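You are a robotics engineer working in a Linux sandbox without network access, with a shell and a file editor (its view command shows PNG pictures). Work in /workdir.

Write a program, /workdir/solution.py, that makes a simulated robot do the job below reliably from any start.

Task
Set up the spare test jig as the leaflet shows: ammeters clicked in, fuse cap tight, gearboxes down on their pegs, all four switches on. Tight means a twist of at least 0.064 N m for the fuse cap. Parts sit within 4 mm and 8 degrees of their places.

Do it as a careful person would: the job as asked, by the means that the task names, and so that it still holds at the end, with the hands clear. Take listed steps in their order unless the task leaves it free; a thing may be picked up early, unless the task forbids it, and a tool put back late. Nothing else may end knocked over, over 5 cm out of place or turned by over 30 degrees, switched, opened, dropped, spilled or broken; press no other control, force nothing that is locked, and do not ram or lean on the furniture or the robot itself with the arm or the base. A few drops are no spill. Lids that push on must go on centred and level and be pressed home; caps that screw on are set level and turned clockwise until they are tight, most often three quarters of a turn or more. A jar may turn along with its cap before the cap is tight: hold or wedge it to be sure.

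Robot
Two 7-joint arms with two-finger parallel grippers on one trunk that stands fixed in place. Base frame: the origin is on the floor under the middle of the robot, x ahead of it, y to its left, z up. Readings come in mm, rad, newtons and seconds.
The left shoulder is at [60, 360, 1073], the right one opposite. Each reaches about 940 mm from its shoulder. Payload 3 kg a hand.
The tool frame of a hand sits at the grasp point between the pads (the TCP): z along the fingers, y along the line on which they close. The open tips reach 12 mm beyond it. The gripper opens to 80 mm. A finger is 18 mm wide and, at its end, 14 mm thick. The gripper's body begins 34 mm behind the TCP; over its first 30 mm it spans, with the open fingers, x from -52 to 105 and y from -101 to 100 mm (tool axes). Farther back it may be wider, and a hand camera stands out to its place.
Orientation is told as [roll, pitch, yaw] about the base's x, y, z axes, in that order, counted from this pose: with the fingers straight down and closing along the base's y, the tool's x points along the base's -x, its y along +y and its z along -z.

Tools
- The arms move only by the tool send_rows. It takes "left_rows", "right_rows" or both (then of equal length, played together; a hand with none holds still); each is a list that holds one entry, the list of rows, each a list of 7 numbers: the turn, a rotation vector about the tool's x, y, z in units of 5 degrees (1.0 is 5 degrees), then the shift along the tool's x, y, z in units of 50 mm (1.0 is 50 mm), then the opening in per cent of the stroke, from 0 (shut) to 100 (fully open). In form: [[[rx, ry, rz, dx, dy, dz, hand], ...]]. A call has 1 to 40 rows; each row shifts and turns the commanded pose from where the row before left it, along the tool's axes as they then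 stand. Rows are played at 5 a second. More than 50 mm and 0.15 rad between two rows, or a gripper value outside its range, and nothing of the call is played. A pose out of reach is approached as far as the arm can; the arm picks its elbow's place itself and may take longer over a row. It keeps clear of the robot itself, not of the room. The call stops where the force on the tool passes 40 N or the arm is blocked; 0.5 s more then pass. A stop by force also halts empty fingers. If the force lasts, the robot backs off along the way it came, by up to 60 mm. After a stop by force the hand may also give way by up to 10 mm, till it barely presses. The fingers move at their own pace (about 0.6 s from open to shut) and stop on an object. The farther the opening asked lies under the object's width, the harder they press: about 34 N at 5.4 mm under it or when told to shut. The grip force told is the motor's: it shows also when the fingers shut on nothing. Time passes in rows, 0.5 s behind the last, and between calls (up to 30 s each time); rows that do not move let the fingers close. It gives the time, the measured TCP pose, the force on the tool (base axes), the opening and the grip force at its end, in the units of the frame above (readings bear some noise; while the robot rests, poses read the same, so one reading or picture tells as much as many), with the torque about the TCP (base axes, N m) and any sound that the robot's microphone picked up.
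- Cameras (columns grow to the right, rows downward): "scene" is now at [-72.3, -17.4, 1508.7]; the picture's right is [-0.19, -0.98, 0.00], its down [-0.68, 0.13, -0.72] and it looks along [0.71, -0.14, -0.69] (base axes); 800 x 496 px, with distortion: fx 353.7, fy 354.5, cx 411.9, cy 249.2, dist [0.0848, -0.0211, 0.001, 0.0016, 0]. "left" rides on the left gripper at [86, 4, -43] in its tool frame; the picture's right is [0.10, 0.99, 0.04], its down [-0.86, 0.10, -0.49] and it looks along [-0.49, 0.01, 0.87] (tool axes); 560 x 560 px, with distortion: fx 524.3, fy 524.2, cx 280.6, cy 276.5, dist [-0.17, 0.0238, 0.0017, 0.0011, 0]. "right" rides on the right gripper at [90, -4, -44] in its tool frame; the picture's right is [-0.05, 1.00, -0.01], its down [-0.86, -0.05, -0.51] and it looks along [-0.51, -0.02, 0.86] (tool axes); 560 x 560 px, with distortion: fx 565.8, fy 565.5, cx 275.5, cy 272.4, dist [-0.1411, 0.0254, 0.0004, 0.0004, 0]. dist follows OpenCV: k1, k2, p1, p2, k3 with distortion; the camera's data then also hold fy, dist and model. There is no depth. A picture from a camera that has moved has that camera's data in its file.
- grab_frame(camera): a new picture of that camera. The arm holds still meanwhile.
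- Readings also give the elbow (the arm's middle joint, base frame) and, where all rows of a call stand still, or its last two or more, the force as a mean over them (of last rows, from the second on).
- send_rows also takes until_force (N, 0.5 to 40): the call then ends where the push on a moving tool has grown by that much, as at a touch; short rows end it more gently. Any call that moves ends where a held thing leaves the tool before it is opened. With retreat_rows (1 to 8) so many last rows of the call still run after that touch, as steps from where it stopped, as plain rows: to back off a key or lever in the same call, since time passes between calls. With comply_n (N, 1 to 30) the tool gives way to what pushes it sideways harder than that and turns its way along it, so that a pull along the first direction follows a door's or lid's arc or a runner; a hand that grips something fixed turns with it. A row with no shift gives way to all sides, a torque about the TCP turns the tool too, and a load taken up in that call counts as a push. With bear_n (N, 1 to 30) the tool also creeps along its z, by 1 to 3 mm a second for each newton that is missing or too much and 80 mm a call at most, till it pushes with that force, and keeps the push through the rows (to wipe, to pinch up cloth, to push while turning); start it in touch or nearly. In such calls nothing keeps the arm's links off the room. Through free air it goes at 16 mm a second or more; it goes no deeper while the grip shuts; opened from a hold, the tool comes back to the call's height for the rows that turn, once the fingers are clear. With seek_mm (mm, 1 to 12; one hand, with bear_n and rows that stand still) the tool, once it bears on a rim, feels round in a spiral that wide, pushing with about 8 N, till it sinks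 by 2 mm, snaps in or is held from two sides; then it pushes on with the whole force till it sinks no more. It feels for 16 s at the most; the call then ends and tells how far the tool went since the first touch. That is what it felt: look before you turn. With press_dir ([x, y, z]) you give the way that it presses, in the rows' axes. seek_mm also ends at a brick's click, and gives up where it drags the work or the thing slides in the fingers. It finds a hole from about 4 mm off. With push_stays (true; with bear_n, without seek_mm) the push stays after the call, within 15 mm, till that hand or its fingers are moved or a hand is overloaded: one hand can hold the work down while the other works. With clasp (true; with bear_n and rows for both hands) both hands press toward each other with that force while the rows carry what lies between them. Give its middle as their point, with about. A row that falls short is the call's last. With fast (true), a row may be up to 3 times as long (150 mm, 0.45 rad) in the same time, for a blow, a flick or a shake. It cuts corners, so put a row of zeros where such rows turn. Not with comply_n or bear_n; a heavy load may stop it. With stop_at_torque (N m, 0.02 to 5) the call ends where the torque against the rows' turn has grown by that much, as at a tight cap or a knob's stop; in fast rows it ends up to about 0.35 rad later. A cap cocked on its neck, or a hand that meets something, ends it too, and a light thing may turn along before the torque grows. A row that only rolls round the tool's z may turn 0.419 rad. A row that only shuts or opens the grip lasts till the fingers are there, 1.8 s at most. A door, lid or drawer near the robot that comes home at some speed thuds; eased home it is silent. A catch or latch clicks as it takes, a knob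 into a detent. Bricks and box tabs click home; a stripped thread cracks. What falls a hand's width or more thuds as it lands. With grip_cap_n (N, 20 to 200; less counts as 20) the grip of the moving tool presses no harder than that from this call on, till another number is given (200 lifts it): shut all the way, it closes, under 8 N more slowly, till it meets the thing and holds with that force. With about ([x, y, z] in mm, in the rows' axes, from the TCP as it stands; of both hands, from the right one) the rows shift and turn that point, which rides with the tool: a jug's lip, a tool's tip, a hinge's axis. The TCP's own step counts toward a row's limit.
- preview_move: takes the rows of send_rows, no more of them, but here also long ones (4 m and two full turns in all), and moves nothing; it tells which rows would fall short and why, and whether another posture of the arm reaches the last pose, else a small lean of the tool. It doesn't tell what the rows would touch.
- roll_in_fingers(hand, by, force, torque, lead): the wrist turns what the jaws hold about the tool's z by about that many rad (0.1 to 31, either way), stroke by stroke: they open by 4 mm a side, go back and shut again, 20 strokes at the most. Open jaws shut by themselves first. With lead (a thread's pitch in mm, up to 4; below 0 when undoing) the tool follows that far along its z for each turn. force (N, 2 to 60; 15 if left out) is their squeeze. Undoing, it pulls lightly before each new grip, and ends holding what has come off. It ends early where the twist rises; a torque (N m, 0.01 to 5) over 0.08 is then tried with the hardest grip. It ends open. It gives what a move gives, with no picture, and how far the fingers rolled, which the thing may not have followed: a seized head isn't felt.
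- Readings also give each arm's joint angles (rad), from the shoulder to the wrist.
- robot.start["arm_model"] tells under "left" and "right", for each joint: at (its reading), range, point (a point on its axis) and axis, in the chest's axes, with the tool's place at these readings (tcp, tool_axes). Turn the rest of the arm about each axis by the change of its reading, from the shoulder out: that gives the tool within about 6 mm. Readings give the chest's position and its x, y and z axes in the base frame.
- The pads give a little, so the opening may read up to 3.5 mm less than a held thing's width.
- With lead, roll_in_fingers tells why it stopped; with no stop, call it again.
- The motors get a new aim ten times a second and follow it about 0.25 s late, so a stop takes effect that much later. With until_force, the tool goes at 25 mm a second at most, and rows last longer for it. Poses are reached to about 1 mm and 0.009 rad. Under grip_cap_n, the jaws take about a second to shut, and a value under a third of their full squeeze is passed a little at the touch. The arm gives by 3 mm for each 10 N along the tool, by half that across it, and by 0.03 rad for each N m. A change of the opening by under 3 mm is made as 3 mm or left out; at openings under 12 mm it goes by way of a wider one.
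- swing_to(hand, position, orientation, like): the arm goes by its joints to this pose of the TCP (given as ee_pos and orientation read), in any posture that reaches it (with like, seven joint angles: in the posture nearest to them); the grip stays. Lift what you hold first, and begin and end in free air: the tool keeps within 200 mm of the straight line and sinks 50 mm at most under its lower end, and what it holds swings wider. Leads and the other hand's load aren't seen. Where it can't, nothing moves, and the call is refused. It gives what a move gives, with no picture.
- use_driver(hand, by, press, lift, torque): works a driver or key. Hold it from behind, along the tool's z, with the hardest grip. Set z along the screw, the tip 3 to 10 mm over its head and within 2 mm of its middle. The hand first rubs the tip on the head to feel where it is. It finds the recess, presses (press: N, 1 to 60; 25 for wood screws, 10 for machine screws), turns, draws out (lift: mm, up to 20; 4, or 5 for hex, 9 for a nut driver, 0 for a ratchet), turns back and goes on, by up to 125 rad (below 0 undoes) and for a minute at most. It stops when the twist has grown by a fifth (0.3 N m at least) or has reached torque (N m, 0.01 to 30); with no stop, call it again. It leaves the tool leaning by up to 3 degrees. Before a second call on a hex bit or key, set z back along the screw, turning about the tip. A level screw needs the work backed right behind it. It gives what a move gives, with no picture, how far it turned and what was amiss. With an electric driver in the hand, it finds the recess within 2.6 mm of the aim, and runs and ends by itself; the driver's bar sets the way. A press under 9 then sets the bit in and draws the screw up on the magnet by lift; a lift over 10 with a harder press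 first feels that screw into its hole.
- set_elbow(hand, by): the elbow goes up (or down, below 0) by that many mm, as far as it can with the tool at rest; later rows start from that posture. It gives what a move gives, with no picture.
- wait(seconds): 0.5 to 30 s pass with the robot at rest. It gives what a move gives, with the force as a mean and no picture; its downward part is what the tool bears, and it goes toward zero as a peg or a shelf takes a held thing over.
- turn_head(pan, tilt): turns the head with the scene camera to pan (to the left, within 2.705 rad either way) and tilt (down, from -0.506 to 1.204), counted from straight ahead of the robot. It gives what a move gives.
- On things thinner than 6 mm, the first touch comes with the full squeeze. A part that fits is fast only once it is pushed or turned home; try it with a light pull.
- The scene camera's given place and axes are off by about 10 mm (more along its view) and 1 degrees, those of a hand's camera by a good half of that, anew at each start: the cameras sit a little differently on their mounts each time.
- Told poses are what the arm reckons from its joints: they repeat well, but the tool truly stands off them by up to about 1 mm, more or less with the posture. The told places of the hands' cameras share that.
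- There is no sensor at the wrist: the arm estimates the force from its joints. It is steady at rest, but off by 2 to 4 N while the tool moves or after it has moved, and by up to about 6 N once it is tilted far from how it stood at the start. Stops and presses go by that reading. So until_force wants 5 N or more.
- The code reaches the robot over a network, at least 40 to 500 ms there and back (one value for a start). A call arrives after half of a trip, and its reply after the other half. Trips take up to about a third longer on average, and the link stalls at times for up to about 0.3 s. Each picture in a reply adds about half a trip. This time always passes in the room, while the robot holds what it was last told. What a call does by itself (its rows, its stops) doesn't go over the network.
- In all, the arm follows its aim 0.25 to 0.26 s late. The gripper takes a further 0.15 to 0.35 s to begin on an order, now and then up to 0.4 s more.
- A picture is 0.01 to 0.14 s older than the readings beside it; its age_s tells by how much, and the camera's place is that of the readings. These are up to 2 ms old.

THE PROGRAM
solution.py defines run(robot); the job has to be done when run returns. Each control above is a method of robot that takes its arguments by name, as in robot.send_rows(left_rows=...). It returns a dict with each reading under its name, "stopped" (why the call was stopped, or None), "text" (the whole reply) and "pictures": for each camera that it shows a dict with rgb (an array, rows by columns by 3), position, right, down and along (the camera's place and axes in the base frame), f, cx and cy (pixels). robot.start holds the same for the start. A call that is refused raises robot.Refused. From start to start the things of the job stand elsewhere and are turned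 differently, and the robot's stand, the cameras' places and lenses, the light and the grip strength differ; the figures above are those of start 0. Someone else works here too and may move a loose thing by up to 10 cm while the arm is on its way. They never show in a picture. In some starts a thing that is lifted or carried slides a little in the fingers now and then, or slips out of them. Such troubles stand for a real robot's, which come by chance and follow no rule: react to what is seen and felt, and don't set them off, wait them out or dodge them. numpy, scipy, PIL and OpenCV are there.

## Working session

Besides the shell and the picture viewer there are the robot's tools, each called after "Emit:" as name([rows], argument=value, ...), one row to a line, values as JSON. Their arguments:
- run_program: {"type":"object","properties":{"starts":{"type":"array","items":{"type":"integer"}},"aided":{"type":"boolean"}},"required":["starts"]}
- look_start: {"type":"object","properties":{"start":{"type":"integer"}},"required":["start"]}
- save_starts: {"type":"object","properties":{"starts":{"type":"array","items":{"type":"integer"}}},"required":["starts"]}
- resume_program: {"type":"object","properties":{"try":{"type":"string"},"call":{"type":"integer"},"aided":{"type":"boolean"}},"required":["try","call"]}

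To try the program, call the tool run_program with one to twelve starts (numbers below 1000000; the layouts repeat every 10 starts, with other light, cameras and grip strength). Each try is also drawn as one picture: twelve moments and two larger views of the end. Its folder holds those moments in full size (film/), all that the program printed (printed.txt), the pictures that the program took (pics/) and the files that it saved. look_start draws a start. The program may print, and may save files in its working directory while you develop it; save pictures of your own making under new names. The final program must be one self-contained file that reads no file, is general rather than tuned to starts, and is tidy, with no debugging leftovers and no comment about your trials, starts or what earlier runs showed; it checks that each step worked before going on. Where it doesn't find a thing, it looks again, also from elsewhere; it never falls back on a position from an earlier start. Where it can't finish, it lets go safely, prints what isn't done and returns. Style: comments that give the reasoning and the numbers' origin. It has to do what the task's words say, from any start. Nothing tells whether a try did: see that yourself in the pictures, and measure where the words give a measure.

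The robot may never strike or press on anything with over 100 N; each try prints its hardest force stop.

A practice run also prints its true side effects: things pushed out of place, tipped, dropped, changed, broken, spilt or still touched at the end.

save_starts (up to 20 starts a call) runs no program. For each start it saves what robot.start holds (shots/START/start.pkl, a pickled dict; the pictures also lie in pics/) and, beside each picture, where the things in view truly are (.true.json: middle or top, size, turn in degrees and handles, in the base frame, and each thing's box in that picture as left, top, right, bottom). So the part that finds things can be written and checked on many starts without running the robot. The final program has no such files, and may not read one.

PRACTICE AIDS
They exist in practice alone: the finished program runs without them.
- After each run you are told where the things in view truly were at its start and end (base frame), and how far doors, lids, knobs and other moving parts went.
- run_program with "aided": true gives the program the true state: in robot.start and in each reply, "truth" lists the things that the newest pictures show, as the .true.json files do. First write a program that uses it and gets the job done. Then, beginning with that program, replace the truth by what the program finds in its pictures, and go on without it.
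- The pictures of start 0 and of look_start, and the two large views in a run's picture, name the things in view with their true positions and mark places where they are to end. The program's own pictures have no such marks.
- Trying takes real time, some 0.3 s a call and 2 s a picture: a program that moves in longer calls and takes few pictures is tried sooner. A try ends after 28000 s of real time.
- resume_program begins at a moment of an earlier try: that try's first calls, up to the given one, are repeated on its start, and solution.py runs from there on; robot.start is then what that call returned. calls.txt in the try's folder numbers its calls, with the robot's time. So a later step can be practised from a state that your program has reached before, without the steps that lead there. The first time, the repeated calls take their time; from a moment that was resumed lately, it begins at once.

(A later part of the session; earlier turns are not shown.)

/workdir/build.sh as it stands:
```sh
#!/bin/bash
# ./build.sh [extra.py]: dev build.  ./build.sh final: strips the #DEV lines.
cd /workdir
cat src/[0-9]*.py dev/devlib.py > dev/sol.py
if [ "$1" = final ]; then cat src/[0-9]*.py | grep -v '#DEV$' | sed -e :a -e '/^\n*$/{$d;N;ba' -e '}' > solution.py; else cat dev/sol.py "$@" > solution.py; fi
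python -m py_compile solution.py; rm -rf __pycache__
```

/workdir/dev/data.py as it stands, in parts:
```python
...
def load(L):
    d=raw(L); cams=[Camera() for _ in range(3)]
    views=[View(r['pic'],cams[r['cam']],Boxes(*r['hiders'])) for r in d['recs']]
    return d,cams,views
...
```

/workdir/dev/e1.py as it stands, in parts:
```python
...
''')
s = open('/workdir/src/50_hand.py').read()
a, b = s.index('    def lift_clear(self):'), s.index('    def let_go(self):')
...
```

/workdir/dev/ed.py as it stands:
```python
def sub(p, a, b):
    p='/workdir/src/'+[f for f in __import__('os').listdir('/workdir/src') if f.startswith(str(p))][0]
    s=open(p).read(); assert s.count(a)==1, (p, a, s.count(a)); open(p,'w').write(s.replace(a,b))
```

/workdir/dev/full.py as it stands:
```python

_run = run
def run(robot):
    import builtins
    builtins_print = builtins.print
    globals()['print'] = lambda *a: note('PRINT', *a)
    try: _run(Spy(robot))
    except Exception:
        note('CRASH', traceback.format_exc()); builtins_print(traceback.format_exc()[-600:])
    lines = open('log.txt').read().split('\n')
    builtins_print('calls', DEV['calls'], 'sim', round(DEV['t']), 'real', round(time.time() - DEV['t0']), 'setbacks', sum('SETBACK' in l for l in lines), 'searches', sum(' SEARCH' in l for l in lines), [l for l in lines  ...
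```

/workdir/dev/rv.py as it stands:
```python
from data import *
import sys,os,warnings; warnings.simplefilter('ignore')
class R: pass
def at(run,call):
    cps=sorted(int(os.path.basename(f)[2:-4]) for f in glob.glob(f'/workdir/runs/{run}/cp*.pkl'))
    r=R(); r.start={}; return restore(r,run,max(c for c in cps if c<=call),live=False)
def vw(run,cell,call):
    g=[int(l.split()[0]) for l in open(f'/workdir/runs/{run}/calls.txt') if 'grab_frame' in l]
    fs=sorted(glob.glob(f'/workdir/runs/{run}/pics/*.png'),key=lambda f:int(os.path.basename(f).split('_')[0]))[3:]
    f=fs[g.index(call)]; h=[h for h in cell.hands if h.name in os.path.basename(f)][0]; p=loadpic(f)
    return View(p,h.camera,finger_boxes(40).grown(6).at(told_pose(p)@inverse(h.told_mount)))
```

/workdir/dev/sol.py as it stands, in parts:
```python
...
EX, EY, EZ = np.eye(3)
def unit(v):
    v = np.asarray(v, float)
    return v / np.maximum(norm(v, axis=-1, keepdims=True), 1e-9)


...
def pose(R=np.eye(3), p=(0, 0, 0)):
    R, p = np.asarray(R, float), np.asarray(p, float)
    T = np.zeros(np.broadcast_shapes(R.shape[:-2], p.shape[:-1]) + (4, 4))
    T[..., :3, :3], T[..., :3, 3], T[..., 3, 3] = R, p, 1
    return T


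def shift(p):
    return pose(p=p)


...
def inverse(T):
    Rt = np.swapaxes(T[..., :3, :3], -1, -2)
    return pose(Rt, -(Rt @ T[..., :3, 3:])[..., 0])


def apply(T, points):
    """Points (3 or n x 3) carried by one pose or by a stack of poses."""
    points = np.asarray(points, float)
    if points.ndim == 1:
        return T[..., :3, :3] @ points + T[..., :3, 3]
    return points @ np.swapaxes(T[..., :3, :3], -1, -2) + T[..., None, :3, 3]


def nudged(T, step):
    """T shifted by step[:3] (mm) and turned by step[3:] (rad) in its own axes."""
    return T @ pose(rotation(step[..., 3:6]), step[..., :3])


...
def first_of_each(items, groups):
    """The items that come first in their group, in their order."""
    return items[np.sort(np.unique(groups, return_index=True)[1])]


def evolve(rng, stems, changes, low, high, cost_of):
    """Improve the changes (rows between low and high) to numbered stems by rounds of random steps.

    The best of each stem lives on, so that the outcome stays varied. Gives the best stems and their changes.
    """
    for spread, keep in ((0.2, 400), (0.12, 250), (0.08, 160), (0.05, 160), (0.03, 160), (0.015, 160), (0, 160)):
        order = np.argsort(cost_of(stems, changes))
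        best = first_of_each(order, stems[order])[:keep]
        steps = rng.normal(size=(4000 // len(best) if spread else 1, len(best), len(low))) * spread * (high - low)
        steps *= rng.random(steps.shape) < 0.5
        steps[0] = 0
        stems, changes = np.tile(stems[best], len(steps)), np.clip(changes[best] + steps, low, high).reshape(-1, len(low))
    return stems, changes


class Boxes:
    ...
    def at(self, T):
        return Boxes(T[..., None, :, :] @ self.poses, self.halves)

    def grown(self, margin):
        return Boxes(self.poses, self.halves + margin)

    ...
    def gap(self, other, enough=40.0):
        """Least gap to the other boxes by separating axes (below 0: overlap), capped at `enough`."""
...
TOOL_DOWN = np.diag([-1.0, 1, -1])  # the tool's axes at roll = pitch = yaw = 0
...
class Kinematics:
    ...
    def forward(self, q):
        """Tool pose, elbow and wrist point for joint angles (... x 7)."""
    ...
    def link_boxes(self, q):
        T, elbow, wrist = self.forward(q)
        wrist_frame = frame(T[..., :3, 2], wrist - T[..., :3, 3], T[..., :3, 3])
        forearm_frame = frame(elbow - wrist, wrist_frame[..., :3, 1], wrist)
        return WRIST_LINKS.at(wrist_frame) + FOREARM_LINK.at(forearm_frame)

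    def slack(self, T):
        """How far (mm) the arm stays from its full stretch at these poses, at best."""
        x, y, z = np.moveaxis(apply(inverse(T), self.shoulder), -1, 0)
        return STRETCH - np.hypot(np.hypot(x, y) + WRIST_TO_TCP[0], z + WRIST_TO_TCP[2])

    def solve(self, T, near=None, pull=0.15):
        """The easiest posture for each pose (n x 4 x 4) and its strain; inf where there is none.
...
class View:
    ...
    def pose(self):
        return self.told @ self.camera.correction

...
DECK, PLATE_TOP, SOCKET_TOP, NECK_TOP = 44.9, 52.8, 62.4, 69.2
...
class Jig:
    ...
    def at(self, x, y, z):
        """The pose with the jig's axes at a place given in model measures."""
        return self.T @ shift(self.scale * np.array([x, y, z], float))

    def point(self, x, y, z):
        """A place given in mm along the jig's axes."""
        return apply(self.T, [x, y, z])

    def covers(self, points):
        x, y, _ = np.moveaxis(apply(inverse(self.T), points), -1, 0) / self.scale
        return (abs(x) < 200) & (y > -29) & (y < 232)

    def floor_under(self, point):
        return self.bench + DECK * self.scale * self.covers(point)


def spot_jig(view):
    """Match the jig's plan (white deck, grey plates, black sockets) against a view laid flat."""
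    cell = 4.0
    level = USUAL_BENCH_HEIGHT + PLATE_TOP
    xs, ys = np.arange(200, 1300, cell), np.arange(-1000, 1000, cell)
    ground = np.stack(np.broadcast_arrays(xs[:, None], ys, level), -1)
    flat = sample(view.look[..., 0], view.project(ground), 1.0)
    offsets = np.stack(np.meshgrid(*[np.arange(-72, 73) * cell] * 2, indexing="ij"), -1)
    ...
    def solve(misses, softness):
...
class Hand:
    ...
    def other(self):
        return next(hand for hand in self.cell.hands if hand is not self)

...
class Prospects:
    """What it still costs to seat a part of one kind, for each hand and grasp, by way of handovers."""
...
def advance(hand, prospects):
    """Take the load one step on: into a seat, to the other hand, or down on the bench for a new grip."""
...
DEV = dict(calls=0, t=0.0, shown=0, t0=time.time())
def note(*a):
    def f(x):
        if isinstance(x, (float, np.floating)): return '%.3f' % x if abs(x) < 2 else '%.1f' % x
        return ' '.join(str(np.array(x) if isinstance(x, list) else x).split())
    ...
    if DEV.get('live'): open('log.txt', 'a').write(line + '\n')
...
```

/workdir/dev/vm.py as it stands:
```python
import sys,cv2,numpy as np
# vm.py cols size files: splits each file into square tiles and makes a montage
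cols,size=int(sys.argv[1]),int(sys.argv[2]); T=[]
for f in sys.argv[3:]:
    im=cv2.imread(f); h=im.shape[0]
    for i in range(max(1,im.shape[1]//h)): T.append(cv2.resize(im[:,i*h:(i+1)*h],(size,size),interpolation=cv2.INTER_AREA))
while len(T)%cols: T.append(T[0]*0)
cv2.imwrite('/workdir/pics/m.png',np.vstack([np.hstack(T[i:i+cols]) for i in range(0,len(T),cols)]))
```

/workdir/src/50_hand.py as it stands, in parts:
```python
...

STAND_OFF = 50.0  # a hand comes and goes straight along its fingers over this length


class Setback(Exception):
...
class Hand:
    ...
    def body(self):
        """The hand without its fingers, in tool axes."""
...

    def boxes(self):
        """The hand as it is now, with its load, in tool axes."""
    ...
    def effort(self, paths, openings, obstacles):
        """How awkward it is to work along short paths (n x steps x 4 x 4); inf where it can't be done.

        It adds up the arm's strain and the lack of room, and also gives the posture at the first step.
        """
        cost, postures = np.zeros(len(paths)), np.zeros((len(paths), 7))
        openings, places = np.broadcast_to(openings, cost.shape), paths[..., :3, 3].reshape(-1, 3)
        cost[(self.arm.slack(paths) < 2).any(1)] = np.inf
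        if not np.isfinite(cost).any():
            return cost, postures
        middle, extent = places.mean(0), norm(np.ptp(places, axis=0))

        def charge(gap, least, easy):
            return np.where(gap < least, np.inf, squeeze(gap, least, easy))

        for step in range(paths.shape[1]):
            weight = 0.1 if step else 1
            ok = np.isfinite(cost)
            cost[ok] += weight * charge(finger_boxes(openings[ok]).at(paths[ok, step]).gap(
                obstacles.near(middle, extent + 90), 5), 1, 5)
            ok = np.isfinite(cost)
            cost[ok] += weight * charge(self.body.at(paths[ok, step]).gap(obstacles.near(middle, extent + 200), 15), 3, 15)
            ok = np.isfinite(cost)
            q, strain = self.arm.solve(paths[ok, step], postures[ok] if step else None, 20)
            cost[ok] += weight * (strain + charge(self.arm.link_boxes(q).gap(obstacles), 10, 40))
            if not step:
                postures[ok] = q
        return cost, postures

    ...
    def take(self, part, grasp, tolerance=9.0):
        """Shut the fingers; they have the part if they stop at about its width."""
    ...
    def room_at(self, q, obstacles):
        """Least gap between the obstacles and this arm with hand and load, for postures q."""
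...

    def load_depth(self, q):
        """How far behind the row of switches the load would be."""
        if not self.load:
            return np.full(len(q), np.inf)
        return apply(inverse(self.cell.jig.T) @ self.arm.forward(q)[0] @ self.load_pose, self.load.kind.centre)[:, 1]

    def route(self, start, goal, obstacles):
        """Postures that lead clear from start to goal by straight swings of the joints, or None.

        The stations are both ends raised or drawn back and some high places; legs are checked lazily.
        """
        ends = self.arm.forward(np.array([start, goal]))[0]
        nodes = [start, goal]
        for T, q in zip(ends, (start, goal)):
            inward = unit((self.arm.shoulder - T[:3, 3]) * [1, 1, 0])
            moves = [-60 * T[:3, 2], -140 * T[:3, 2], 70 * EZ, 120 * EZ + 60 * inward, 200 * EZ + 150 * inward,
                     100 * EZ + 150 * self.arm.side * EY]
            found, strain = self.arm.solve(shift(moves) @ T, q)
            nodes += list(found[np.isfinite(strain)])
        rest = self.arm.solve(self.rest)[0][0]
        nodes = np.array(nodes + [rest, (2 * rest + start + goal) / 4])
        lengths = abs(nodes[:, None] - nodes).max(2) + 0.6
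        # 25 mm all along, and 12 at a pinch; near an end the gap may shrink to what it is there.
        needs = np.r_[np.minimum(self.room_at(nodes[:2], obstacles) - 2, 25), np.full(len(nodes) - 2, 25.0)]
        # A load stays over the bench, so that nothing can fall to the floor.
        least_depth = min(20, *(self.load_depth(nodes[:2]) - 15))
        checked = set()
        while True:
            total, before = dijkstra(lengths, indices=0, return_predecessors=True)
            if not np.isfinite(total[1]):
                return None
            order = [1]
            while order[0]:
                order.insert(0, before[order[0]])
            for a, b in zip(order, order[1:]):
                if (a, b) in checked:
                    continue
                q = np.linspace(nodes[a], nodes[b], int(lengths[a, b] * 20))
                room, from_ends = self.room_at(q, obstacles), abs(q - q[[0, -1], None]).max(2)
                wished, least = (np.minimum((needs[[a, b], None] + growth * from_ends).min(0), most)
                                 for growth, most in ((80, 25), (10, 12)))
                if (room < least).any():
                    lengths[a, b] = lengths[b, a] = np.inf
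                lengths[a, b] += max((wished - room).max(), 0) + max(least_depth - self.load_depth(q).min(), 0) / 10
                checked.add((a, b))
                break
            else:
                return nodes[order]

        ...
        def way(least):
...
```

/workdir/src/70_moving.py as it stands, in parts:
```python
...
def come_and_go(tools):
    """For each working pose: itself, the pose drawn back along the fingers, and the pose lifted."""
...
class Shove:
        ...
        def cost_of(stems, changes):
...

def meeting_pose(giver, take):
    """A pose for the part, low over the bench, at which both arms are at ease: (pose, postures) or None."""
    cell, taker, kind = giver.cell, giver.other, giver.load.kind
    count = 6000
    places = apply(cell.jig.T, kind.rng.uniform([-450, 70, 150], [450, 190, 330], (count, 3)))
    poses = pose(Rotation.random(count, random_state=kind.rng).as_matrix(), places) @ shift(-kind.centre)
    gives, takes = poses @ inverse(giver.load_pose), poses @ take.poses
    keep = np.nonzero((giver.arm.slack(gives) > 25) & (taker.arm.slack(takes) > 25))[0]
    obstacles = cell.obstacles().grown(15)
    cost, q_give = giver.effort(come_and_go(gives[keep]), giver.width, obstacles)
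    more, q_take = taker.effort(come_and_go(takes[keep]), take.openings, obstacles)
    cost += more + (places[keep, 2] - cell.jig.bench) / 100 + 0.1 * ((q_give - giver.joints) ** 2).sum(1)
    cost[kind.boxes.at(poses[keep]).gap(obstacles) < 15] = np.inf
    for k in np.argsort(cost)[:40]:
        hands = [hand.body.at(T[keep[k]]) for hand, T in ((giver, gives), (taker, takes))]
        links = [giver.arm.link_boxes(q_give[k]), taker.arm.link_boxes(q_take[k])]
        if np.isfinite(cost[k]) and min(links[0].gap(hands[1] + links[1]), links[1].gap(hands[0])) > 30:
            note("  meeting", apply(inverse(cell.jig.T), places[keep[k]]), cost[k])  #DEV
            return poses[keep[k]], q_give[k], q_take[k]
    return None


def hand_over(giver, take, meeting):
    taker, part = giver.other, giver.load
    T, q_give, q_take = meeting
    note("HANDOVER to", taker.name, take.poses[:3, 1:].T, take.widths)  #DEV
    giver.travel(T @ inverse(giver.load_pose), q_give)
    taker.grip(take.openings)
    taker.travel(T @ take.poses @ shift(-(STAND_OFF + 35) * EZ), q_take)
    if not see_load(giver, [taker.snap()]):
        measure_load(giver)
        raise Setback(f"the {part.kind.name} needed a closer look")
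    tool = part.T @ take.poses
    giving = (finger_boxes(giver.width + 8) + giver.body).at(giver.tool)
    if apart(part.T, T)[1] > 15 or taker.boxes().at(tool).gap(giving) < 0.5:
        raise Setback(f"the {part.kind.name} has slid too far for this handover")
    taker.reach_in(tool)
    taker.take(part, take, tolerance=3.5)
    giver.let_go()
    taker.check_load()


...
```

```bash
cd /workdir && for r in runs/02[3-9]_* runs/03[0-3]_*; do [ -f $r/log.txt ] && grep -q "slipped out" $r/log.txt && { echo "== $r"; grep -E "PICK|HANDOVER|PUT DOWN| SEAT |slipped out|left the tool" $r/log.txt | sed -E 's/\[\[.*//' | cut -c1-70 | grep -B3 "slipped out"; }; done; python dev/vm.py 4 380 runs/034_start6/v0802_review.jpg runs/034_start6/v080*_review.jpg 2>/dev/null; ls runs/034_start6/v*.jpg | tail -4; ls runs/034_start8/v*.jpg | tail -4; ls runs/034_start5/v*.jpg | tail -3; ls runs/034_start6/film
```

```text
== runs/029_start9
67 151s HANDOVER to left 
83 176s SEAT gearbox 0 left [ 0.17 -0.04 -0.98]
84 178s     > swing_to ['hand' 'position' 'orientation' 'like'] stoppe
84 178s SETBACK the gearbox slipped out of the fingers
== runs/033_start115
312 530s PICK fuse cap [396. -1. 10.] right 14.3 12.2 
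322 560s SEAT fuse cap 0 right [-0.35 0.68 -0.65]
323 567s     > swing_to ['hand' 'position' 'orientation' 'like'] stopp
323 567s PRINT Trying again: the fuse cap slipped out of the fingers.
323 567s SETBACK the fuse cap slipped out of the fingers
== runs/033_start123
252 803s PRINT Trying again: stopped on the way: stopped (right hand):
252 803s SETBACK stopped on the way: stopped (right hand): the held th
252 803s HANDOVER to left 
253 820s PRINT Trying again: the ammeter slipped out of the fingers.
253 820s SETBACK the ammeter slipped out of the fingers
== runs/033_start133
198 631s PRINT Trying again: stopped on the way: stopped (left hand): 
198 631s SETBACK stopped on the way: stopped (left hand): the held thi
198 631s SEAT ammeter 1 left [ 0.34 -0.03 -0.94]
199 651s PRINT Trying again: the ammeter slipped out of the fingers.
199 651s SETBACK the ammeter slipped out of the fingers
--
524 1390s SEAT gearbox 0 left [-0.01 0. -1. ]
548 1443s PICK gearbox [-417. 301. 43.] left 13.9 4.9 
557 1456s     > send_rows [] stopped in row 7 (left hand): the held th
557 1456s PRINT Trying again: the gearbox slipped out of the fingers.
557 1456s SETBACK the gearbox slipped out of the fingers
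runs/034_start6/v0707_review.jpg
runs/034_start6/v0712_review.jpg
runs/034_start6/v0759_review.jpg
runs/034_start6/v0801_review.jpg
runs/034_start8/v0505_review.jpg
runs/034_start8/v0509_review.jpg
runs/034_start8/v0513_review.jpg
runs/034_start8/v0555_review.jpg
runs/034_start5/v0588_review.jpg
runs/034_start5/v0592_review.jpg
runs/034_start5/v0633_review.jpg
00_0s.png
01_45s.png
02_101s.png
03_169s.png
04_241s.png
05_369s.png
06_548s.png
07_796s.png
08_952s.png
09_1194s.png
10_1400s.png
11_1668s.png
```

```bash
cd /workdir && cat src/46_finding.py
```

```text
# ---------------------------------------------------------------------------
# Finding the other things: first where on the bench, then how they lie.
# ---------------------------------------------------------------------------

def darkness(look):
    return np.minimum(ramp(look[..., 0], 0.8, 0.45), ramp(look[..., 1], 0.3, 0.12))


def yellowness(look):
    return ramp(look[..., 1], 0.1, 0.3)


class Plan:
    """The bench from above, in the jig's axes, as the views together show it at one height."""

    CELL = 4.0
    XS, YS = np.arange(-600, 620, CELL), np.arange(-140, 480, CELL)

    def __init__(self, jig, views, height, hiders):
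        self.jig, self.views = jig, views
        self.places = np.stack(grid(self.XS, self.YS, [0]), 1)
        self.spots = apply(jig.T, self.places + height * EZ)
        self.seen = [np.nonzero(view.sees(self.spots, hiders))[0] for view in views]

    def hide(self, boxes):
        self.seen = [seen[~boxes.screen(view.eye, self.spots[seen])] for view, seen in zip(self.views, self.seen)]

    def map(self, picture_of, unseen=0.0):
        """The mean, over the views that see a spot, of a picture made from each view."""
        total, count = np.full(len(self.spots), 0.2 * unseen), np.full(len(self.spots), 0.2)
        for view, seen in zip(self.views, self.seen):
            total[seen] += sample(picture_of(view), view.project(self.spots[seen]))
            count[seen] += 1
        return np.float32(total / count).reshape(len(self.XS), -1)

    def best_place(self, evidence, pattern, yaws):
        """Where a pattern, given as weights over its own x and y, gathers the most evidence."""
        offsets = np.stack(np.meshgrid(*[np.arange(-66, 67) * self.CELL] * 2, indexing="ij"), -1)
        best = (-np.inf, None)
        for axes in turn(EZ, yaws):
            weights = np.float32(pattern(*np.moveaxis(offsets @ axes[:2, :2], -1, 0)))
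            gathered = cv2.filter2D(evidence, -1, weights, borderType=cv2.BORDER_CONSTANT).ravel()
            if gathered.max() > best[0]:
                best = (gathered.max(), self.jig.T @ shift(self.places[gathered.argmax()]) @ axes)
        return best


def fit_on_bench(solids, scale, T, views, reaches, hiders):
    """fit_pose for a thing that stands flat on the bench."""
    T, matches = fit_pose(Shape(solids, scale, 6.0), T, views, reaches, hiders, (T, np.diag([0, 0, 1e4, 1e9, 1e9, 0])))
    return T, agreement(matches, 2)[0]


def find_leaflet(plan, hiders):
    """Boxes round the leaflet, a white board that leans back by 30 degrees; found by its foot."""
    rise = cv2.Sobel(plan.map(lambda view: view.look[..., 0], 1.0), -1, 1, 0) / 8
    evidence = np.float32(ramp(rise, -0.01, 0.05) * (plan.YS > 255 * plan.jig.scale))
    half, (_, T) = max(((half, plan.best_place(evidence, lambda x, y: (abs(x) < half) * np.exp(-(y / 3) ** 2),
                                               np.arange(-16, 16.1, 1))) for half in (195, 210, 225)),
                       key=lambda found: found[1][0])
    fits = [(fit_on_bench([("white", slab(-w, w, (0, 2), (2, 2), (0.7 * w + 2, 1.22 * w), (0.7 * w, 1.22 * w)))],
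                          1, T, plan.views, (16, 8, 4), hiders), w) for w in half + np.array([-10, -5, 0, 5, 10])]
    (T, share), w = max(fits, key=lambda fit: fit[0][1])
    boxes = (Boxes.spanning([(-w - 3, w + 3, 0, 30, 0, 1.45 * w)]).at(T @ turn(EX, -30))
             + Boxes.spanning([(-w, w, 60, 200, 0, 100)]).at(T))
    return boxes if share > 0.25 else None


def find_holder(plan, hiders):
    """Boxes round the meter holder: a wooden board, with dark grooves that tell its way round."""
    scale = plan.jig.scale
    wood = plan.map(lambda view: np.minimum(yellowness(view.look), ramp(view.look[..., 2], 0.06, 0.2)))
    _, T = plan.best_place(wood, lambda x, y: (abs(x) < 85 * scale) & (abs(y) < 125 * scale), np.arange(-90, 90, 3))
    T, share = fit_on_bench([("wood", block(*holder_spans()[0]))], scale, T, plan.views, (8, 4, 2), hiders)

    def groove_brightness(T):
        grooves = apply(T, scale * np.stack(grid(np.arange(-80, 81, 5), HOLDER_GROOVES, [21]), 1))
        return np.median(np.concatenate([sample(view.look[..., 0], view.project(grooves[view.sees(grooves, hiders)]))
                                         for view in plan.views] + [[1]]))

    T = min((T, T @ turn(EZ, 180)), key=groove_brightness)
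    return Boxes.spanning(holder_spans(), scale).at(T) if share > 0.25 else Boxes()


def find_tray(plan):
    """A box round the black gearbox tray: about 145 x 245 mm, with its ribs 14 mm high."""
    black = plan.map(lambda view: np.maximum(darkness(view.look), np.minimum(yellowness(view.look), 0)))
    gathered, T = plan.best_place(black, lambda x, y: (abs(x) < 72) & (abs(y) < 122), np.arange(-90, 90, 3))
    return Boxes.spanning([(-76, 76, -132, 132, 0, 6)]).at(T) if gathered > 300 else Boxes()


class Sketches:
    """How a shape looks from all round: per direction, pairs of probes on either side of its outline.

    They rate thousands of poses at once, and from farther off than the edges can.
    """

    PAIRS = 56

    def __init__(self, shape, centre, spread):
        rng = np.random.default_rng(0)
        z, around = np.linspace(-0.996, 0.996, 240), np.arange(240) * np.pi * (3 - np.sqrt(5))
        self.directions = np.c_[np.sqrt(1 - z * z) * np.cos(around), np.sqrt(1 - z * z) * np.sin(around), z]
        self.centre = centre
        probes, looks = [], []
        for eye in centre + 400 * self.directions:
            index, outward, _ = shape.outline(eye)
            lengths = np.cumsum(shape.weights[index])
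            pick = np.searchsorted(lengths, (np.arange(self.PAIRS) + 0.5) / self.PAIRS * lengths[-1])
            inner, outer = spread * rng.uniform(0.15, 1, (2, self.PAIRS, 1))
            for _ in range(4):  # an inner probe that falls off a thin piece moves back toward the outline
                pairs = shape.points[index[pick]] + outward[pick] * [-inner, outer]
                hits = shape.cast(eye, pairs.reshape(-1, 3))
                material = np.where(np.isfinite(hits.min(1)), shape.material[hits.argmin(1)], 0).reshape(2, -1)
                inner[material[0] != shape.material[shape.solid[index[pick]]]] /= 2.5
            probes.append(pairs.reshape(-1, 3))
            looks.append(LOOK_TABLE[material])
        self.probes, looks = np.float32(probes), np.array(looks)
        self.inside, steps = looks[:, 0], looks[:, 0] - looks[:, 1]
        self.steps, self.clear = np.float32(unit(steps)), norm(steps, axis=2) > 0.2

    def rate(self, poses, views):
        """1 for a pose at which every view shows the right colours and steps; 0 or less for none."""
        total = 0
        for view in views:
            k = ((apply(inverse(poses), view.eye) - self.centre) @ self.directions.T).argmax(1)
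            M = np.float32(inverse(view.pose) @ poses)
            q = self.probes[k] @ np.swapaxes(M[:, :3, :3], 1, 2) + M[:, None, :3, 3]
            look = sample(view.look, q[..., :2] / q[..., 2:] * np.float32(view.focal) + np.float32(view.centre), np.nan)
            inside, step = look[:, :self.PAIRS], look[:, :self.PAIRS] - look[:, self.PAIRS:]
            contrast = np.where(self.clear[k], np.clip(np.einsum("npc,npc->np", step, self.steps[k]) / 0.15, -1, 1),
                                np.minimum(abs(step) @ np.float32([4, 4, 4]), 0.6))
            colour = np.clip(1.6 - abs(inside - self.inside[k]) @ np.float32([1.6, 2, 2]), -1, 1)
            total += np.nan_to_num(0.65 * contrast + 0.35 * colour).mean(1)
        return total / len(views)


def best_views(views, place, size, hiders, count=4):
    """The views that show the most of a place's surroundings, from sides as unlike as can be."""
    spots = place + size * np.stack(grid((-1, 0, 1), (-1, 0, 1), (0, 0.5)), 1)
    merits = np.array([view.sees(spots, hiders).mean() - norm(view.eye - place) / 3000 for view in views])
    sights, chosen = np.array([view.eye - place for view in views]), []
    usable = merits > max(0.2, merits.max() - 0.4)
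    while usable.any() and len(chosen) < count:
        k = np.where(usable, merits, -np.inf).argmax()
        chosen.append(views[k])
        usable[k] = False
        merits -= 0.25 * np.maximum(1 - angle_between(sights, sights[k]) / 40, 0)
    return chosen


def settle(kind, T, views, hiders, prior=None):
    """The pose pulled onto the edges, and how sure it is: the mean of the edges' and the sketches' verdicts."""
    T, matches = fit_pose(kind.shape, T, views, (5, 3, 2, 1.2), hiders, prior)
    return T, (agreement(matches, 0.9)[0] + kind.sketches.rate(T[None], views)[0]) / 2


def narrow_in(kind, poses, views, hiders, doubt, finalists=4):
    """From many guesses to the best pose, by random trials that narrow in. doubt(poses) is taken off their rating."""
    for width, keep in zip((1, 0.7, 0.5, 0.35, 0.2, 0), finalists + np.array([44, 32, 20, 12, 6, 0])):
        rating, leaders = kind.sketches.rate(poses, views) - doubt(poses), []
        if width == 0.5 and rating.max() < 0.2:
            return poses[0], 0
        while len(leaders) < keep and np.isfinite(rating.max()):
            leaders.append(poses[rating.argmax()])
            rating[kind.difference(poses, leaders[-1]) < 0.25 * kind.size] = -np.inf
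        steps = kind.rng.normal(size=(len(leaders), 800 // keep, 6)) * width * np.repeat([0.12 * kind.size, 0.14], 3)
        steps[:, 0] = 0
        poses = nudged(np.array(leaders)[:, None] @ shift(kind.centre), steps).reshape(-1, 4, 4) @ shift(-kind.centre)

    def best_of(fits):
        return max(fits, key=lambda fit: fit[1] - doubt(fit[0][None])[0])

    best = best_of([settle(kind, T, views, hiders) for T in leaders])
    T, sure = best_of([best] + [settle(kind, best[0] @ twin, views, hiders) for twin in kind.twins])
    return T, sure - doubt(T[None])[0]


def search_pose(kind, place, views, floor, known, again=True):
    """How a part of this kind lies near a place, on or above the floor and outside the known boxes.

    Guesses are thin far from the place, so a find out there is made the middle of a second search.
    """
    rng, count = kind.rng, 3000
    tilts = pose(rotation(rng.normal(size=(count, 3)) * rng.choice([0.03, 0.3, 0.6], (count, 1))))
    poses = tilts @ turn(EZ, rng.uniform(0, 360, count)) @ rng.choice(kind.rests, count) @ shift(-kind.centre)
    poses[:, :2, 3] += place[:2] + rng.normal(size=(count, 2)) * kind.size * 0.25
    poses[:, 2, 3] += floor - kind.lowest(poses) + rng.choice([0, 0, 3, 6, 6, 12, 18, 26], count)
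    neighbours = known.near(place, 2 * kind.size)

    def doubt(poses):
        overlap = np.maximum(floor - kind.lowest(poses), -kind.boxes.at(poses).gap(neighbours, 0))
        return np.clip(overlap - 4, 0, 20) / 50

    fit = narrow_in(kind, poses, views, known, doubt)
    middle = apply(fit[0], kind.centre)
    if again and 0.4 < fit[1] < 0.8 and norm((middle - place)[:2]) > 0.3 * kind.size:
        return max(fit, search_pose(kind, middle, views, floor, known, False), key=lambda fit: fit[1])
    return fit


def find_parts(kind, wanted, jig, views, known, lookalike, floor):
    """Poses of up to `wanted` parts. `known` are boxes round all else, `lookalike` those of a thing of their colour."""
    plan = Plan(jig, views, floor + kind.level * kind.scale, known)
    pictures = {view: kind.evidence(view) for view in views}
    ruled_out = lookalike.grown([6, 6, 60]).screen(jig.point(0, 0, 1e6), plan.spots) | (plan.places[:, 1] < -72)
    ceiling = np.float32(np.where(ruled_out, -0.1, 1)).reshape(len(plan.XS), -1)
    found, untried = [], jig.covers(plan.spots) == (floor > 0)
    for _ in range(4 * wanted + 8):
        patch = cv2.GaussianBlur(np.minimum(plan.map(pictures.get, -0.3), ceiling), (0, 0), 0.3 * kind.size / plan.CELL)
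        # A patch counts less where it runs on to two opposite sides, as a shadow along an edge does.
        steps = np.round(apply(turn(EZ, np.arange(0, 180, 15)), 1.5 * kind.size / plan.CELL * EX)[:, :2]).astype(int)
        runs_on = np.max([np.roll(patch, step, (0, 1)) + np.roll(patch, -step, (0, 1)) for step in steps], 0) / 2
        merit = np.where(untried, (patch - 0.8 * runs_on).ravel(), 0)
        if len(found) == wanted or merit.max() < 0.25:
            break
        place = plan.spots[merit.argmax()]
        untried &= norm(plan.spots - place, axis=1) > 0.6 * kind.size
        chosen = best_views(views, place, 0.7 * kind.size, known)
        T, sure = search_pose(kind, place, chosen, jig.bench + floor, known) if len(chosen) > 1 else (None, 0)
        note("  seed", kind.name, plan.places[merit.argmax()][:2], merit.max(), sure)  #DEV
        if sure + np.clip(merit.max() - 0.7, -0.2, 0.3) / 4 > kind.sure_enough:
            found.append(T)
            known += kind.boxes.at(T)
            plan.hide(kind.boxes.at(T).grown(2))
    return found
```

```bash
cd /workdir/dev && cat > t_risk.py <<'E'
from rv import *
import sol, time
sol.note = lambda *a: None
class Done(Exception): pass
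runs = sys.argv[1:]
tot = []
for run in runs:
    cps=sorted(int(os.path.basename(f)[2:-4]) for f in glob.glob(f'/workdir/runs/{run}/cp*.pkl'))
    for c in cps:
        st = pickle.load(open(f'/workdir/runs/{run}/cp{c}.pkl','rb'))
        if all(h[4] is None for h in st['hands']): continue
        cell = at(run, c); h = cell.carrier; track = []
        def swing(q, splits=3):
            qs = np.linspace(h.joints, q, 30)
            track.append(apply(inverse(cell.jig.T) @ h.arm.forward(qs)[0] @ h.load_pose, h.load.kind.centre))
            T = h.arm.forward(q)[0]
            cell.readings = dict(cell.readings); cell.readings[h.name+'_joint angles'] = q; cell.readings[h.name+'_ee_pos'] = T[:3,3]
            cell.readings[h.name+'_orientation'] = Rotation.from_matrix(T[:3, :3] @ TOOL_DOWN).as_euler("xyz")
        def done(*a, **k): raise Done()
        def park():
            o = h.other; q = o.arm.solve(o.rest)[0][0]; cell.readings = dict(cell.readings)
            cell.readings[o.name+'_joint angles'] = q; cell.readings[o.name+'_ee_pos'] = o.rest[:3,3]; cell.readings[o.name+'_orientation'] = [0,0,0]
        h.swing = swing; h.other.grip = done; h.other.look_at = done; h.other.park = park; h.glide = done
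        t=time.time()
        try: advance(h, Prospects(cell, h.load.kind))
        except Done: pass
        except Setback as e: print(run, c, e); continue
        if not track: continue
        p = np.concatenate(track); ds = norm(np.diff(p,axis=0),axis=1); p=p[1:]
        risk = ((p[:,2]/150)**2*(1+2*((p[:,1]>200)|(p[:,1]<20)))*ds).sum()/300
        tot.append((risk, ds.sum(), p[:,2].max(), p[:,1].min()))
        print(run[-3:], c, h.load.kind.name[:3], h.name[0], 'legs', len(track), 'len', round(ds.sum()), 'zmax', round(p[:,2].max()), 'y', round(p[:,1].min()), round(p[:,1].max()), 'end', p[-1].round(), 'risk %.1f'%risk, '%.0fs'%(time.time()-t))
print('MEAN', np.mean(tot,0))
E
(python t_risk.py 033_start121 032_start114 > /tmp/a.txt & python t_risk.py 033_start115 032_start116 > /tmp/b.txt; wait); cat /tmp/a.txt; tail -1 /tmp/b.txt
```

```text
121 60 gea l legs 3 len 493 zmax 276 y 89 271 end [-148.  104.  176.] risk 4.9 1s
121 85 amm r legs 2 len 735 zmax 287 y -39 90 end [-34.  73. 230.] risk 7.5 1s
121 98 amm l legs 2 len 726 zmax 300 y 27 206 end [-152.  206.  129.] risk 6.1 1s
121 129 amm r legs 2 len 546 zmax 300 y 73 223 end [-34.  73. 230.] risk 4.1 1s
121 143 amm l legs 2 len 221 zmax 242 y 84 207 end [-51. 206. 129.] risk 2.0 1s
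121 174 amm r legs 2 len 305 zmax 302 y 80 135 end [160.  86. 302.] risk 1.6 1s
121 186 amm l legs 1 len 118 zmax 282 y 94 102 end [ 17.  95. 282.] risk 1.3 1s
121 201 amm r legs 2 len 212 zmax 230 y 89 206 end [152. 206. 129.] risk 1.2 1s
121 240 amm r legs 1 len 618 zmax 244 y 96 321 end [-115.   96.  244.] risk 5.5 1s
121 253 amm l legs 2 len 193 zmax 246 y 135 206 end [ 51. 206. 129.] risk 1.1 1s
121 292 fus r legs 2 len 395 zmax 222 y 11 52 end [234.  11. 122.] risk 2.2 9s
121 401 gea l legs 2 len 243 zmax 218 y 104 177 end [-148.  104.  176.] risk 1.2 1s
121 432 gea l legs 2 len 517 zmax 276 y 54 105 end [-47. 104. 176.] risk 3.3 1s
121 463 gea l legs 3 len 836 zmax 359 y -20 79 end [227.  79. 239.] risk 11.8 2s
121 476 gea r legs 2 len 357 zmax 375 y 79 159 end [ 82.  79. 320.] risk 5.7 1s
121 489 gea l legs 2 len 228 zmax 294 y 84 123 end [ 54. 104. 176.] risk 1.9 1s
121 524 gea l legs 2 len 837 zmax 314 y 84 291 end [155. 104. 176.] risk 11.1 1s
121 536 gea r legs 1 len 86 zmax 312 y 101 127 end [137. 127. 312.] risk 1.1 1s
121 548 gea l legs 2 len 242 zmax 305 y 56 104 end [155. 104. 176.] risk 2.0 1s
114 56 amm r legs 2 len 488 zmax 236 y -18 149 end [ 52. 149. 236.] risk 4.7 2s
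114 68 amm l legs 1 len 287 zmax 240 y 83 219 end [-161.  219.  136.] risk 1.9 1s
114 100 amm r legs 1 len 501 zmax 286 y 75 127 end [ 68.  75. 286.] risk 2.9 2s
114 112 amm l legs 3 len 623 zmax 312 y 88 219 end [-54. 219. 136.] risk 5.5 2s
114 151 amm r legs 2 len 357 zmax 193 y 183 236 end [161. 219. 136.] risk 2.4 1s
114 184 amm r legs 1 len 523 zmax 239 y 118 238 end [ 28. 118. 239.] risk 4.2 2s
114 198 amm l legs 2 len 427 zmax 336 y 94 219 end [ 54. 219. 136.] risk 4.6 1s
114 235 fus r legs 1 len 142 zmax 81 y 69 134 end [533.  69.  61.] risk 0.1 10s
114 259 fus r legs 2 len 305 zmax 139 y 11 57 end [249.  12. 128.] risk 1.1 7s
114 380 gea l legs 2 len 339 zmax 305 y 54 110 end [-158.  110.  185.] risk 2.7 1s
114 394 gea r legs 1 len 87 zmax 251 y 92 101 end [ 50.  94. 251.] risk 0.7 1s
114 405 gea l legs 2 len 703 zmax 315 y 50 115 end [-158.  110.  185.] risk 6.9 1s
114 435 gea l legs 2 len 507 zmax 285 y 50 128 end [-50. 110. 185.] risk 3.3 1s
114 466 gea l legs 2 len 635 zmax 330 y 35 127 end [ 83. 124. 330.] risk 6.9 1s
114 478 gea r legs 2 len 379 zmax 348 y 68 103 end [-166.   86.  248.] risk 5.0 1s
114 492 gea l legs 2 len 338 zmax 285 y 68 128 end [ 57. 110. 185.] risk 3.1 1s
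114 526 gea l legs 3 len 820 zmax 378 y 138 355 end [ 12. 138. 278.] risk 13.1 2s
114 540 gea r legs 2 len 867 zmax 278 y 43 144 end [-259.   72.  241.] risk 8.3 1s
114 555 gea l legs 2 len 251 zmax 276 y 89 148 end [165. 110. 185.] risk 2.1 0s
MEAN [  4.08 433.85 276.28  70.33]
MEAN [  3.91 465.93 267.1   54.95]
```

```bash
cd /workdir/dev && cat > e2.py <<'E'
from ed import sub
sub(10, '''def evolve(rng, stems, changes, low, high, cost_of):''', '''def evolve(rng, stems, changes, low, high, cost_of, brood=4000):''')
sub(10, '''    for spread, keep in ((0.2, 400), (0.12, 250), (0.08, 160), (0.05, 160), (0.03, 160), (0.015, 160), (0, 160)):
        order = np.argsort(cost_of(stems, changes))
        best = first_of_each(order, stems[order])[:keep]
        steps = rng.normal(size=(4000 // len(best) if spread else 1,''', '''    for spread, litter in ((0.2, 10), (0.12, 16), (0.08, 25), (0.05, 25), (0.03, 25), (0.015, 25), (0, 25)):
        order = np.argsort(cost_of(stems, changes))
        best = first_of_each(order, stems[order])[:brood // litter]
        steps = rng.normal(size=(brood // len(best) if spread else 1,''')
sub(45, '''        return (abs(x) < 200) & (y > -29) & (y < 232)
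''', '''        return (x > -200) & (x < np.where(y < 44, 262, 200)) & (y > -29) & (y < 232)
''')
sub(45, '''        return self.bench + DECK * self.scale * self.covers(point)
''', '''        return self.bench + DECK * self.scale * self.covers(point)

    def fall_risk(self, points):
        """How bad a fall from these places would be; 1 for a low carry over the middle of the bench.

        A part may bounce as far as it has fallen: off the front edge, or behind the jig and out of reach.
        """
        _, y, z = np.moveaxis(apply(inverse(self.T), points), -1, 0)
        return (z / 150) ** 2 * (1 + ((y - 100) / 90) ** 2)
''')
s = open('/workdir/src/70_moving.py').read()
a, b = s.index('def meeting_pose('), s.index('def hand_over(')
s = s[:a] + '''def meeting_pose(giver, take):
    """A pose for the part, low over the bench, at which both arms are at ease: (pose, postures) or None."""
    cell, taker, kind, count = giver.cell, giver.other, giver.load.kind, 6000
    attitudes = pose(Rotation.random(count, random_state=kind.rng).as_matrix()) @ shift(-kind.centre)
    obstacles, here = cell.obstacles().grown(15), apply(giver.tool @ giver.load_pose, kind.centre)

    def rated(stems, changes):
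        poses = nudged(cell.jig.T, changes) @ attitudes[stems]
        gives, takes, places = poses @ inverse(giver.load_pose), poses @ take.poses, apply(poses, kind.centre)
        costs = 1.5 * cell.jig.fall_risk(places) + norm(places - here, axis=1) / 250
        costs[(np.minimum(giver.arm.slack(gives), taker.arm.slack(takes)) < 25) | (kind.boxes.at(poses).gap(obstacles) < 15)] = np.inf
        q_give, q_take = np.zeros((2, len(poses), 7))
        for hand, paths, opening, q in ((giver, come_and_go(gives), giver.width, q_give),
                                        (taker, takes[:, None] @ shift(np.outer((0, -LOOK_OFF), EZ)), take.openings, q_take)):
            ok = np.isfinite(costs)
            efforts, q[ok] = hand.effort(paths[ok], opening, obstacles)
            costs[ok] += efforts
        ok = np.isfinite(costs)
        arms = giver.arm.link_boxes(q_give[ok]), taker.arm.link_boxes(q_take[ok])
        room = np.minimum(arms[0].gap(taker.body.at(takes[ok]) + arms[1]), arms[1].gap(giver.body.at(gives[ok])))
        costs[ok] += np.where(room > 35, 0.1 * ((q_give[ok] - giver.joints) ** 2).sum(1), np.inf)
        return costs, poses, q_give, q_take

    low, high = np.array([(-450, 450), (60, 190), (90, 330)] + [(-0.7, 0.7)] * 3).T
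    costs, *meetings = rated(*evolve(kind.rng, np.arange(count), kind.rng.uniform(low, high, (count, 6)), low, high,
                                     lambda *guesses: rated(*guesses)[0], 500))
    k = costs.argmin()
    note("  meeting", apply(inverse(cell.jig.T) @ meetings[0][k], kind.centre), costs[k])  #DEV
    return [item[k] for item in meetings] if np.isfinite(costs[k]) else None


''' + s[b:]
open('/workdir/src/70_moving.py', 'w').write(s)
sub(70, 'shift(-(STAND_OFF + 35) * EZ)', 'shift(-LOOK_OFF * EZ)')
sub(50, '''over this length
''', '''over this length
LOOK_OFF = 85.0  # from this far back its camera sees the whole of what it is about to take
''')
s = open('/workdir/src/50_hand.py').read()
a, b = s.index('    def load_depth('), s.index('    def route(')
s = s[:a] + '''    def load_places(self, q):
        return apply(self.arm.forward(q)[0] @ self.load_pose, self.load.kind.centre)

    def stations(self, start, goal):
        """Postures to go by: both ends, each raised or drawn back, some high places, and for a load some low ones."""
        ends = np.array([start, goal])
        tools, likes = [], []
        for T, q in zip(self.arm.forward(ends)[0], ends):
            inward = unit((self.arm.shoulder - T[:3, 3]) * [1, 1, 0])
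            moves = [-60 * T[:3, 2], -140 * T[:3, 2], 70 * EZ, 120 * EZ + 60 * inward, 200 * EZ + 150 * inward,
                     100 * EZ + 150 * self.arm.side * EY]
            tools, likes = tools + list(shift(moves) @ T), likes + [q] * len(moves)
        if self.load:
            between, jig = np.linspace(start, goal, 5), self.cell.jig
            places = self.load_places(between)
            for q, place, x in zip(between, places, np.linspace(*apply(inverse(jig.T), places[[0, -1]])[:, 0], 5)):
                moves = [jig.point(x, 100, height) - place for height in (110, 170, 210)]
                tools, likes = tools + list(shift(moves) @ self.arm.forward(q)[0]), likes + [q] * len(moves)
        found, strain = self.arm.solve(np.array(tools), np.array(likes), 0.5)
        rest = self.arm.solve(self.rest)[0][0]
        return np.array([start, goal, *found[np.isfinite(strain)], rest, (2 * rest + start + goal) / 4])

''' + s[b:]
a, b = s.index('        The stations are both ends'), s.index('        lengths = abs(nodes')
s = s[:a] + '''        Legs are checked only once they lie on the shortest way.
        """
        nodes = self.stations(start, goal)
        nodes = nodes[np.r_[True, True, self.room_at(nodes[2:], obstacles) > 20]]
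''' + s[b:]
open('/workdir/src/50_hand.py', 'w').write(s)
sub(50, '''        # A load stays over the bench, so that nothing can fall to the floor.
        least_depth = min(20, *(self.load_depth(nodes[:2]) - 15))
''', '')
sub(50, '''                lengths[a, b] += max((wished - room).max(), 0) + max(least_depth - self.load_depth(q).min(), 0) / 10
''', '''                lengths[a, b] += max((wished - room).max(), 0)
                if self.load:  # it is carried low, and over the middle of the bench
                    places = self.load_places(q)
                    lengths[a, b] += self.cell.jig.fall_risk(places[1:]) @ norm(np.diff(places, axis=0), axis=1) / 300
''')
sub(50, '''        if not np.isfinite(cost).any():
            return cost, postures
''', '''        if not np.isfinite(cost).any():
            return cost, postures
''')
E
python e2.py && cd .. && ./build.sh dev/full.py && cd dev && (python t_risk.py 033_start121 032_start114 > /tmp/a.txt & python t_risk.py 033_start115 032_start116 > /tmp/b.txt; wait); cat /tmp/a.txt; tail -1 /tmp/b.txt
```

```text
121 60 gea l legs 3 len 260 zmax 210 y 100 269 end [-148.  104.  176.] risk 1.8 1s
121 85 amm r legs 2 len 370 zmax 210 y -37 100 end [108.  84. 178.] risk 1.8 5s
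121 98 amm l legs 3 len 317 zmax 210 y 100 206 end [-152.  206.  129.] risk 1.7 2s
121 129 amm r legs 2 len 323 zmax 210 y 93 221 end [110.  93. 179.] risk 1.5 5s
121 143 amm l legs 2 len 195 zmax 241 y 83 206 end [-51. 206. 129.] risk 1.2 1s
121 174 amm r legs 2 len 228 zmax 210 y 92 134 end [151.  98. 207.] risk 1.0 5s
121 186 amm l legs 2 len 253 zmax 305 y 55 100 end [125.  82. 192.] risk 2.5 4s
121 201 amm r legs 2 len 212 zmax 230 y 89 206 end [152. 206. 129.] risk 1.2 1s
121 240 amm r legs 2 len 533 zmax 190 y 90 316 end [  7.  90. 190.] risk 2.8 5s
121 253 amm l legs 2 len 193 zmax 246 y 135 206 end [ 51. 206. 129.] risk 1.1 1s
121 292 fus r legs 2 len 229 zmax 170 y 11 100 end [234.  11. 122.] risk 0.6 8s
121 401 gea l legs 2 len 243 zmax 218 y 104 177 end [-148.  104.  176.] risk 1.2 1s
121 432 gea l legs 2 len 517 zmax 276 y 54 105 end [-47. 104. 176.] risk 3.3 2s
121 463 gea l legs 3 len 420 zmax 250 y 42 88 end [-24.  88. 234.] risk 2.9 6s
121 476 gea r legs 1 len 72 zmax 274 y 100 140 end [ 59. 100. 274.] risk 0.7 3s
121 489 gea l legs 2 len 228 zmax 294 y 84 123 end [ 54. 104. 176.] risk 1.9 1s
121 524 gea l legs 3 len 739 zmax 276 y 89 248 end [155. 104. 176.] risk 5.8 2s
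121 536 gea r legs 2 len 154 zmax 339 y 86 99 end [111.  92. 269.] risk 2.2 3s
121 548 gea l legs 2 len 177 zmax 308 y 72 104 end [155. 104. 176.] risk 1.5 1s
114 56 amm r legs 2 len 224 zmax 178 y -14 100 end [221.  85. 178.] risk 0.7 4s
114 68 amm l legs 1 len 287 zmax 240 y 83 219 end [-161.  219.  136.] risk 1.9 2s
114 100 amm r legs 2 len 538 zmax 210 y 95 124 end [  2.  99. 204.] risk 2.2 6s
114 112 amm l legs 4 len 219 zmax 211 y 85 219 end [-54. 219. 136.] risk 1.4 2s
114 151 amm r legs 2 len 342 zmax 170 y 100 234 end [161. 219. 136.] risk 1.4 2s
114 184 amm r legs 2 len 510 zmax 188 y 92 230 end [ 48.  92. 188.] risk 2.2 5s
114 198 amm l legs 4 len 269 zmax 210 y 99 219 end [ 54. 219. 136.] risk 1.7 2s
114 235 fus r legs 1 len 142 zmax 81 y 69 134 end [533.  69.  61.] risk 0.1 9s
114 259 fus r legs 2 len 312 zmax 128 y 12 100 end [249.  12. 128.] risk 0.6 7s
114 380 gea l legs 2 len 162 zmax 210 y 82 110 end [-158.  110.  185.] risk 0.7 1s
114 394 gea r legs 1 len 64 zmax 223 y 92 102 end [ 30.  92. 205.] risk 0.4 5s
114 405 gea l legs 2 len 290 zmax 255 y 95 111 end [-158.  110.  185.] risk 2.2 1s
114 435 gea l legs 2 len 507 zmax 285 y 50 128 end [-50. 110. 185.] risk 3.3 3s
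114 466 gea l legs 3 len 513 zmax 260 y 34 108 end [-190.   96.  257.] risk 2.9 4s
114 478 gea r legs 1 len 141 zmax 319 y 107 119 end [109. 119. 196.] risk 1.4 3s
114 492 gea l legs 2 len 226 zmax 278 y 57 110 end [ 57. 110. 185.] risk 1.9 1s
114 526 gea l legs 2 len 330 zmax 210 y 79 329 end [-268.   79.  202.] risk 1.3 5s
114 540 gea r legs 1 len 63 zmax 271 y 72 103 end [144.  72. 223.] risk 0.6 4s
114 555 gea l legs 2 len 225 zmax 275 y 100 155 end [165. 110. 185.] risk 1.8 1s
MEAN [  1.71 290.24 233.35  74.49]
MEAN [  1.79 368.8  222.38  57.62]
```

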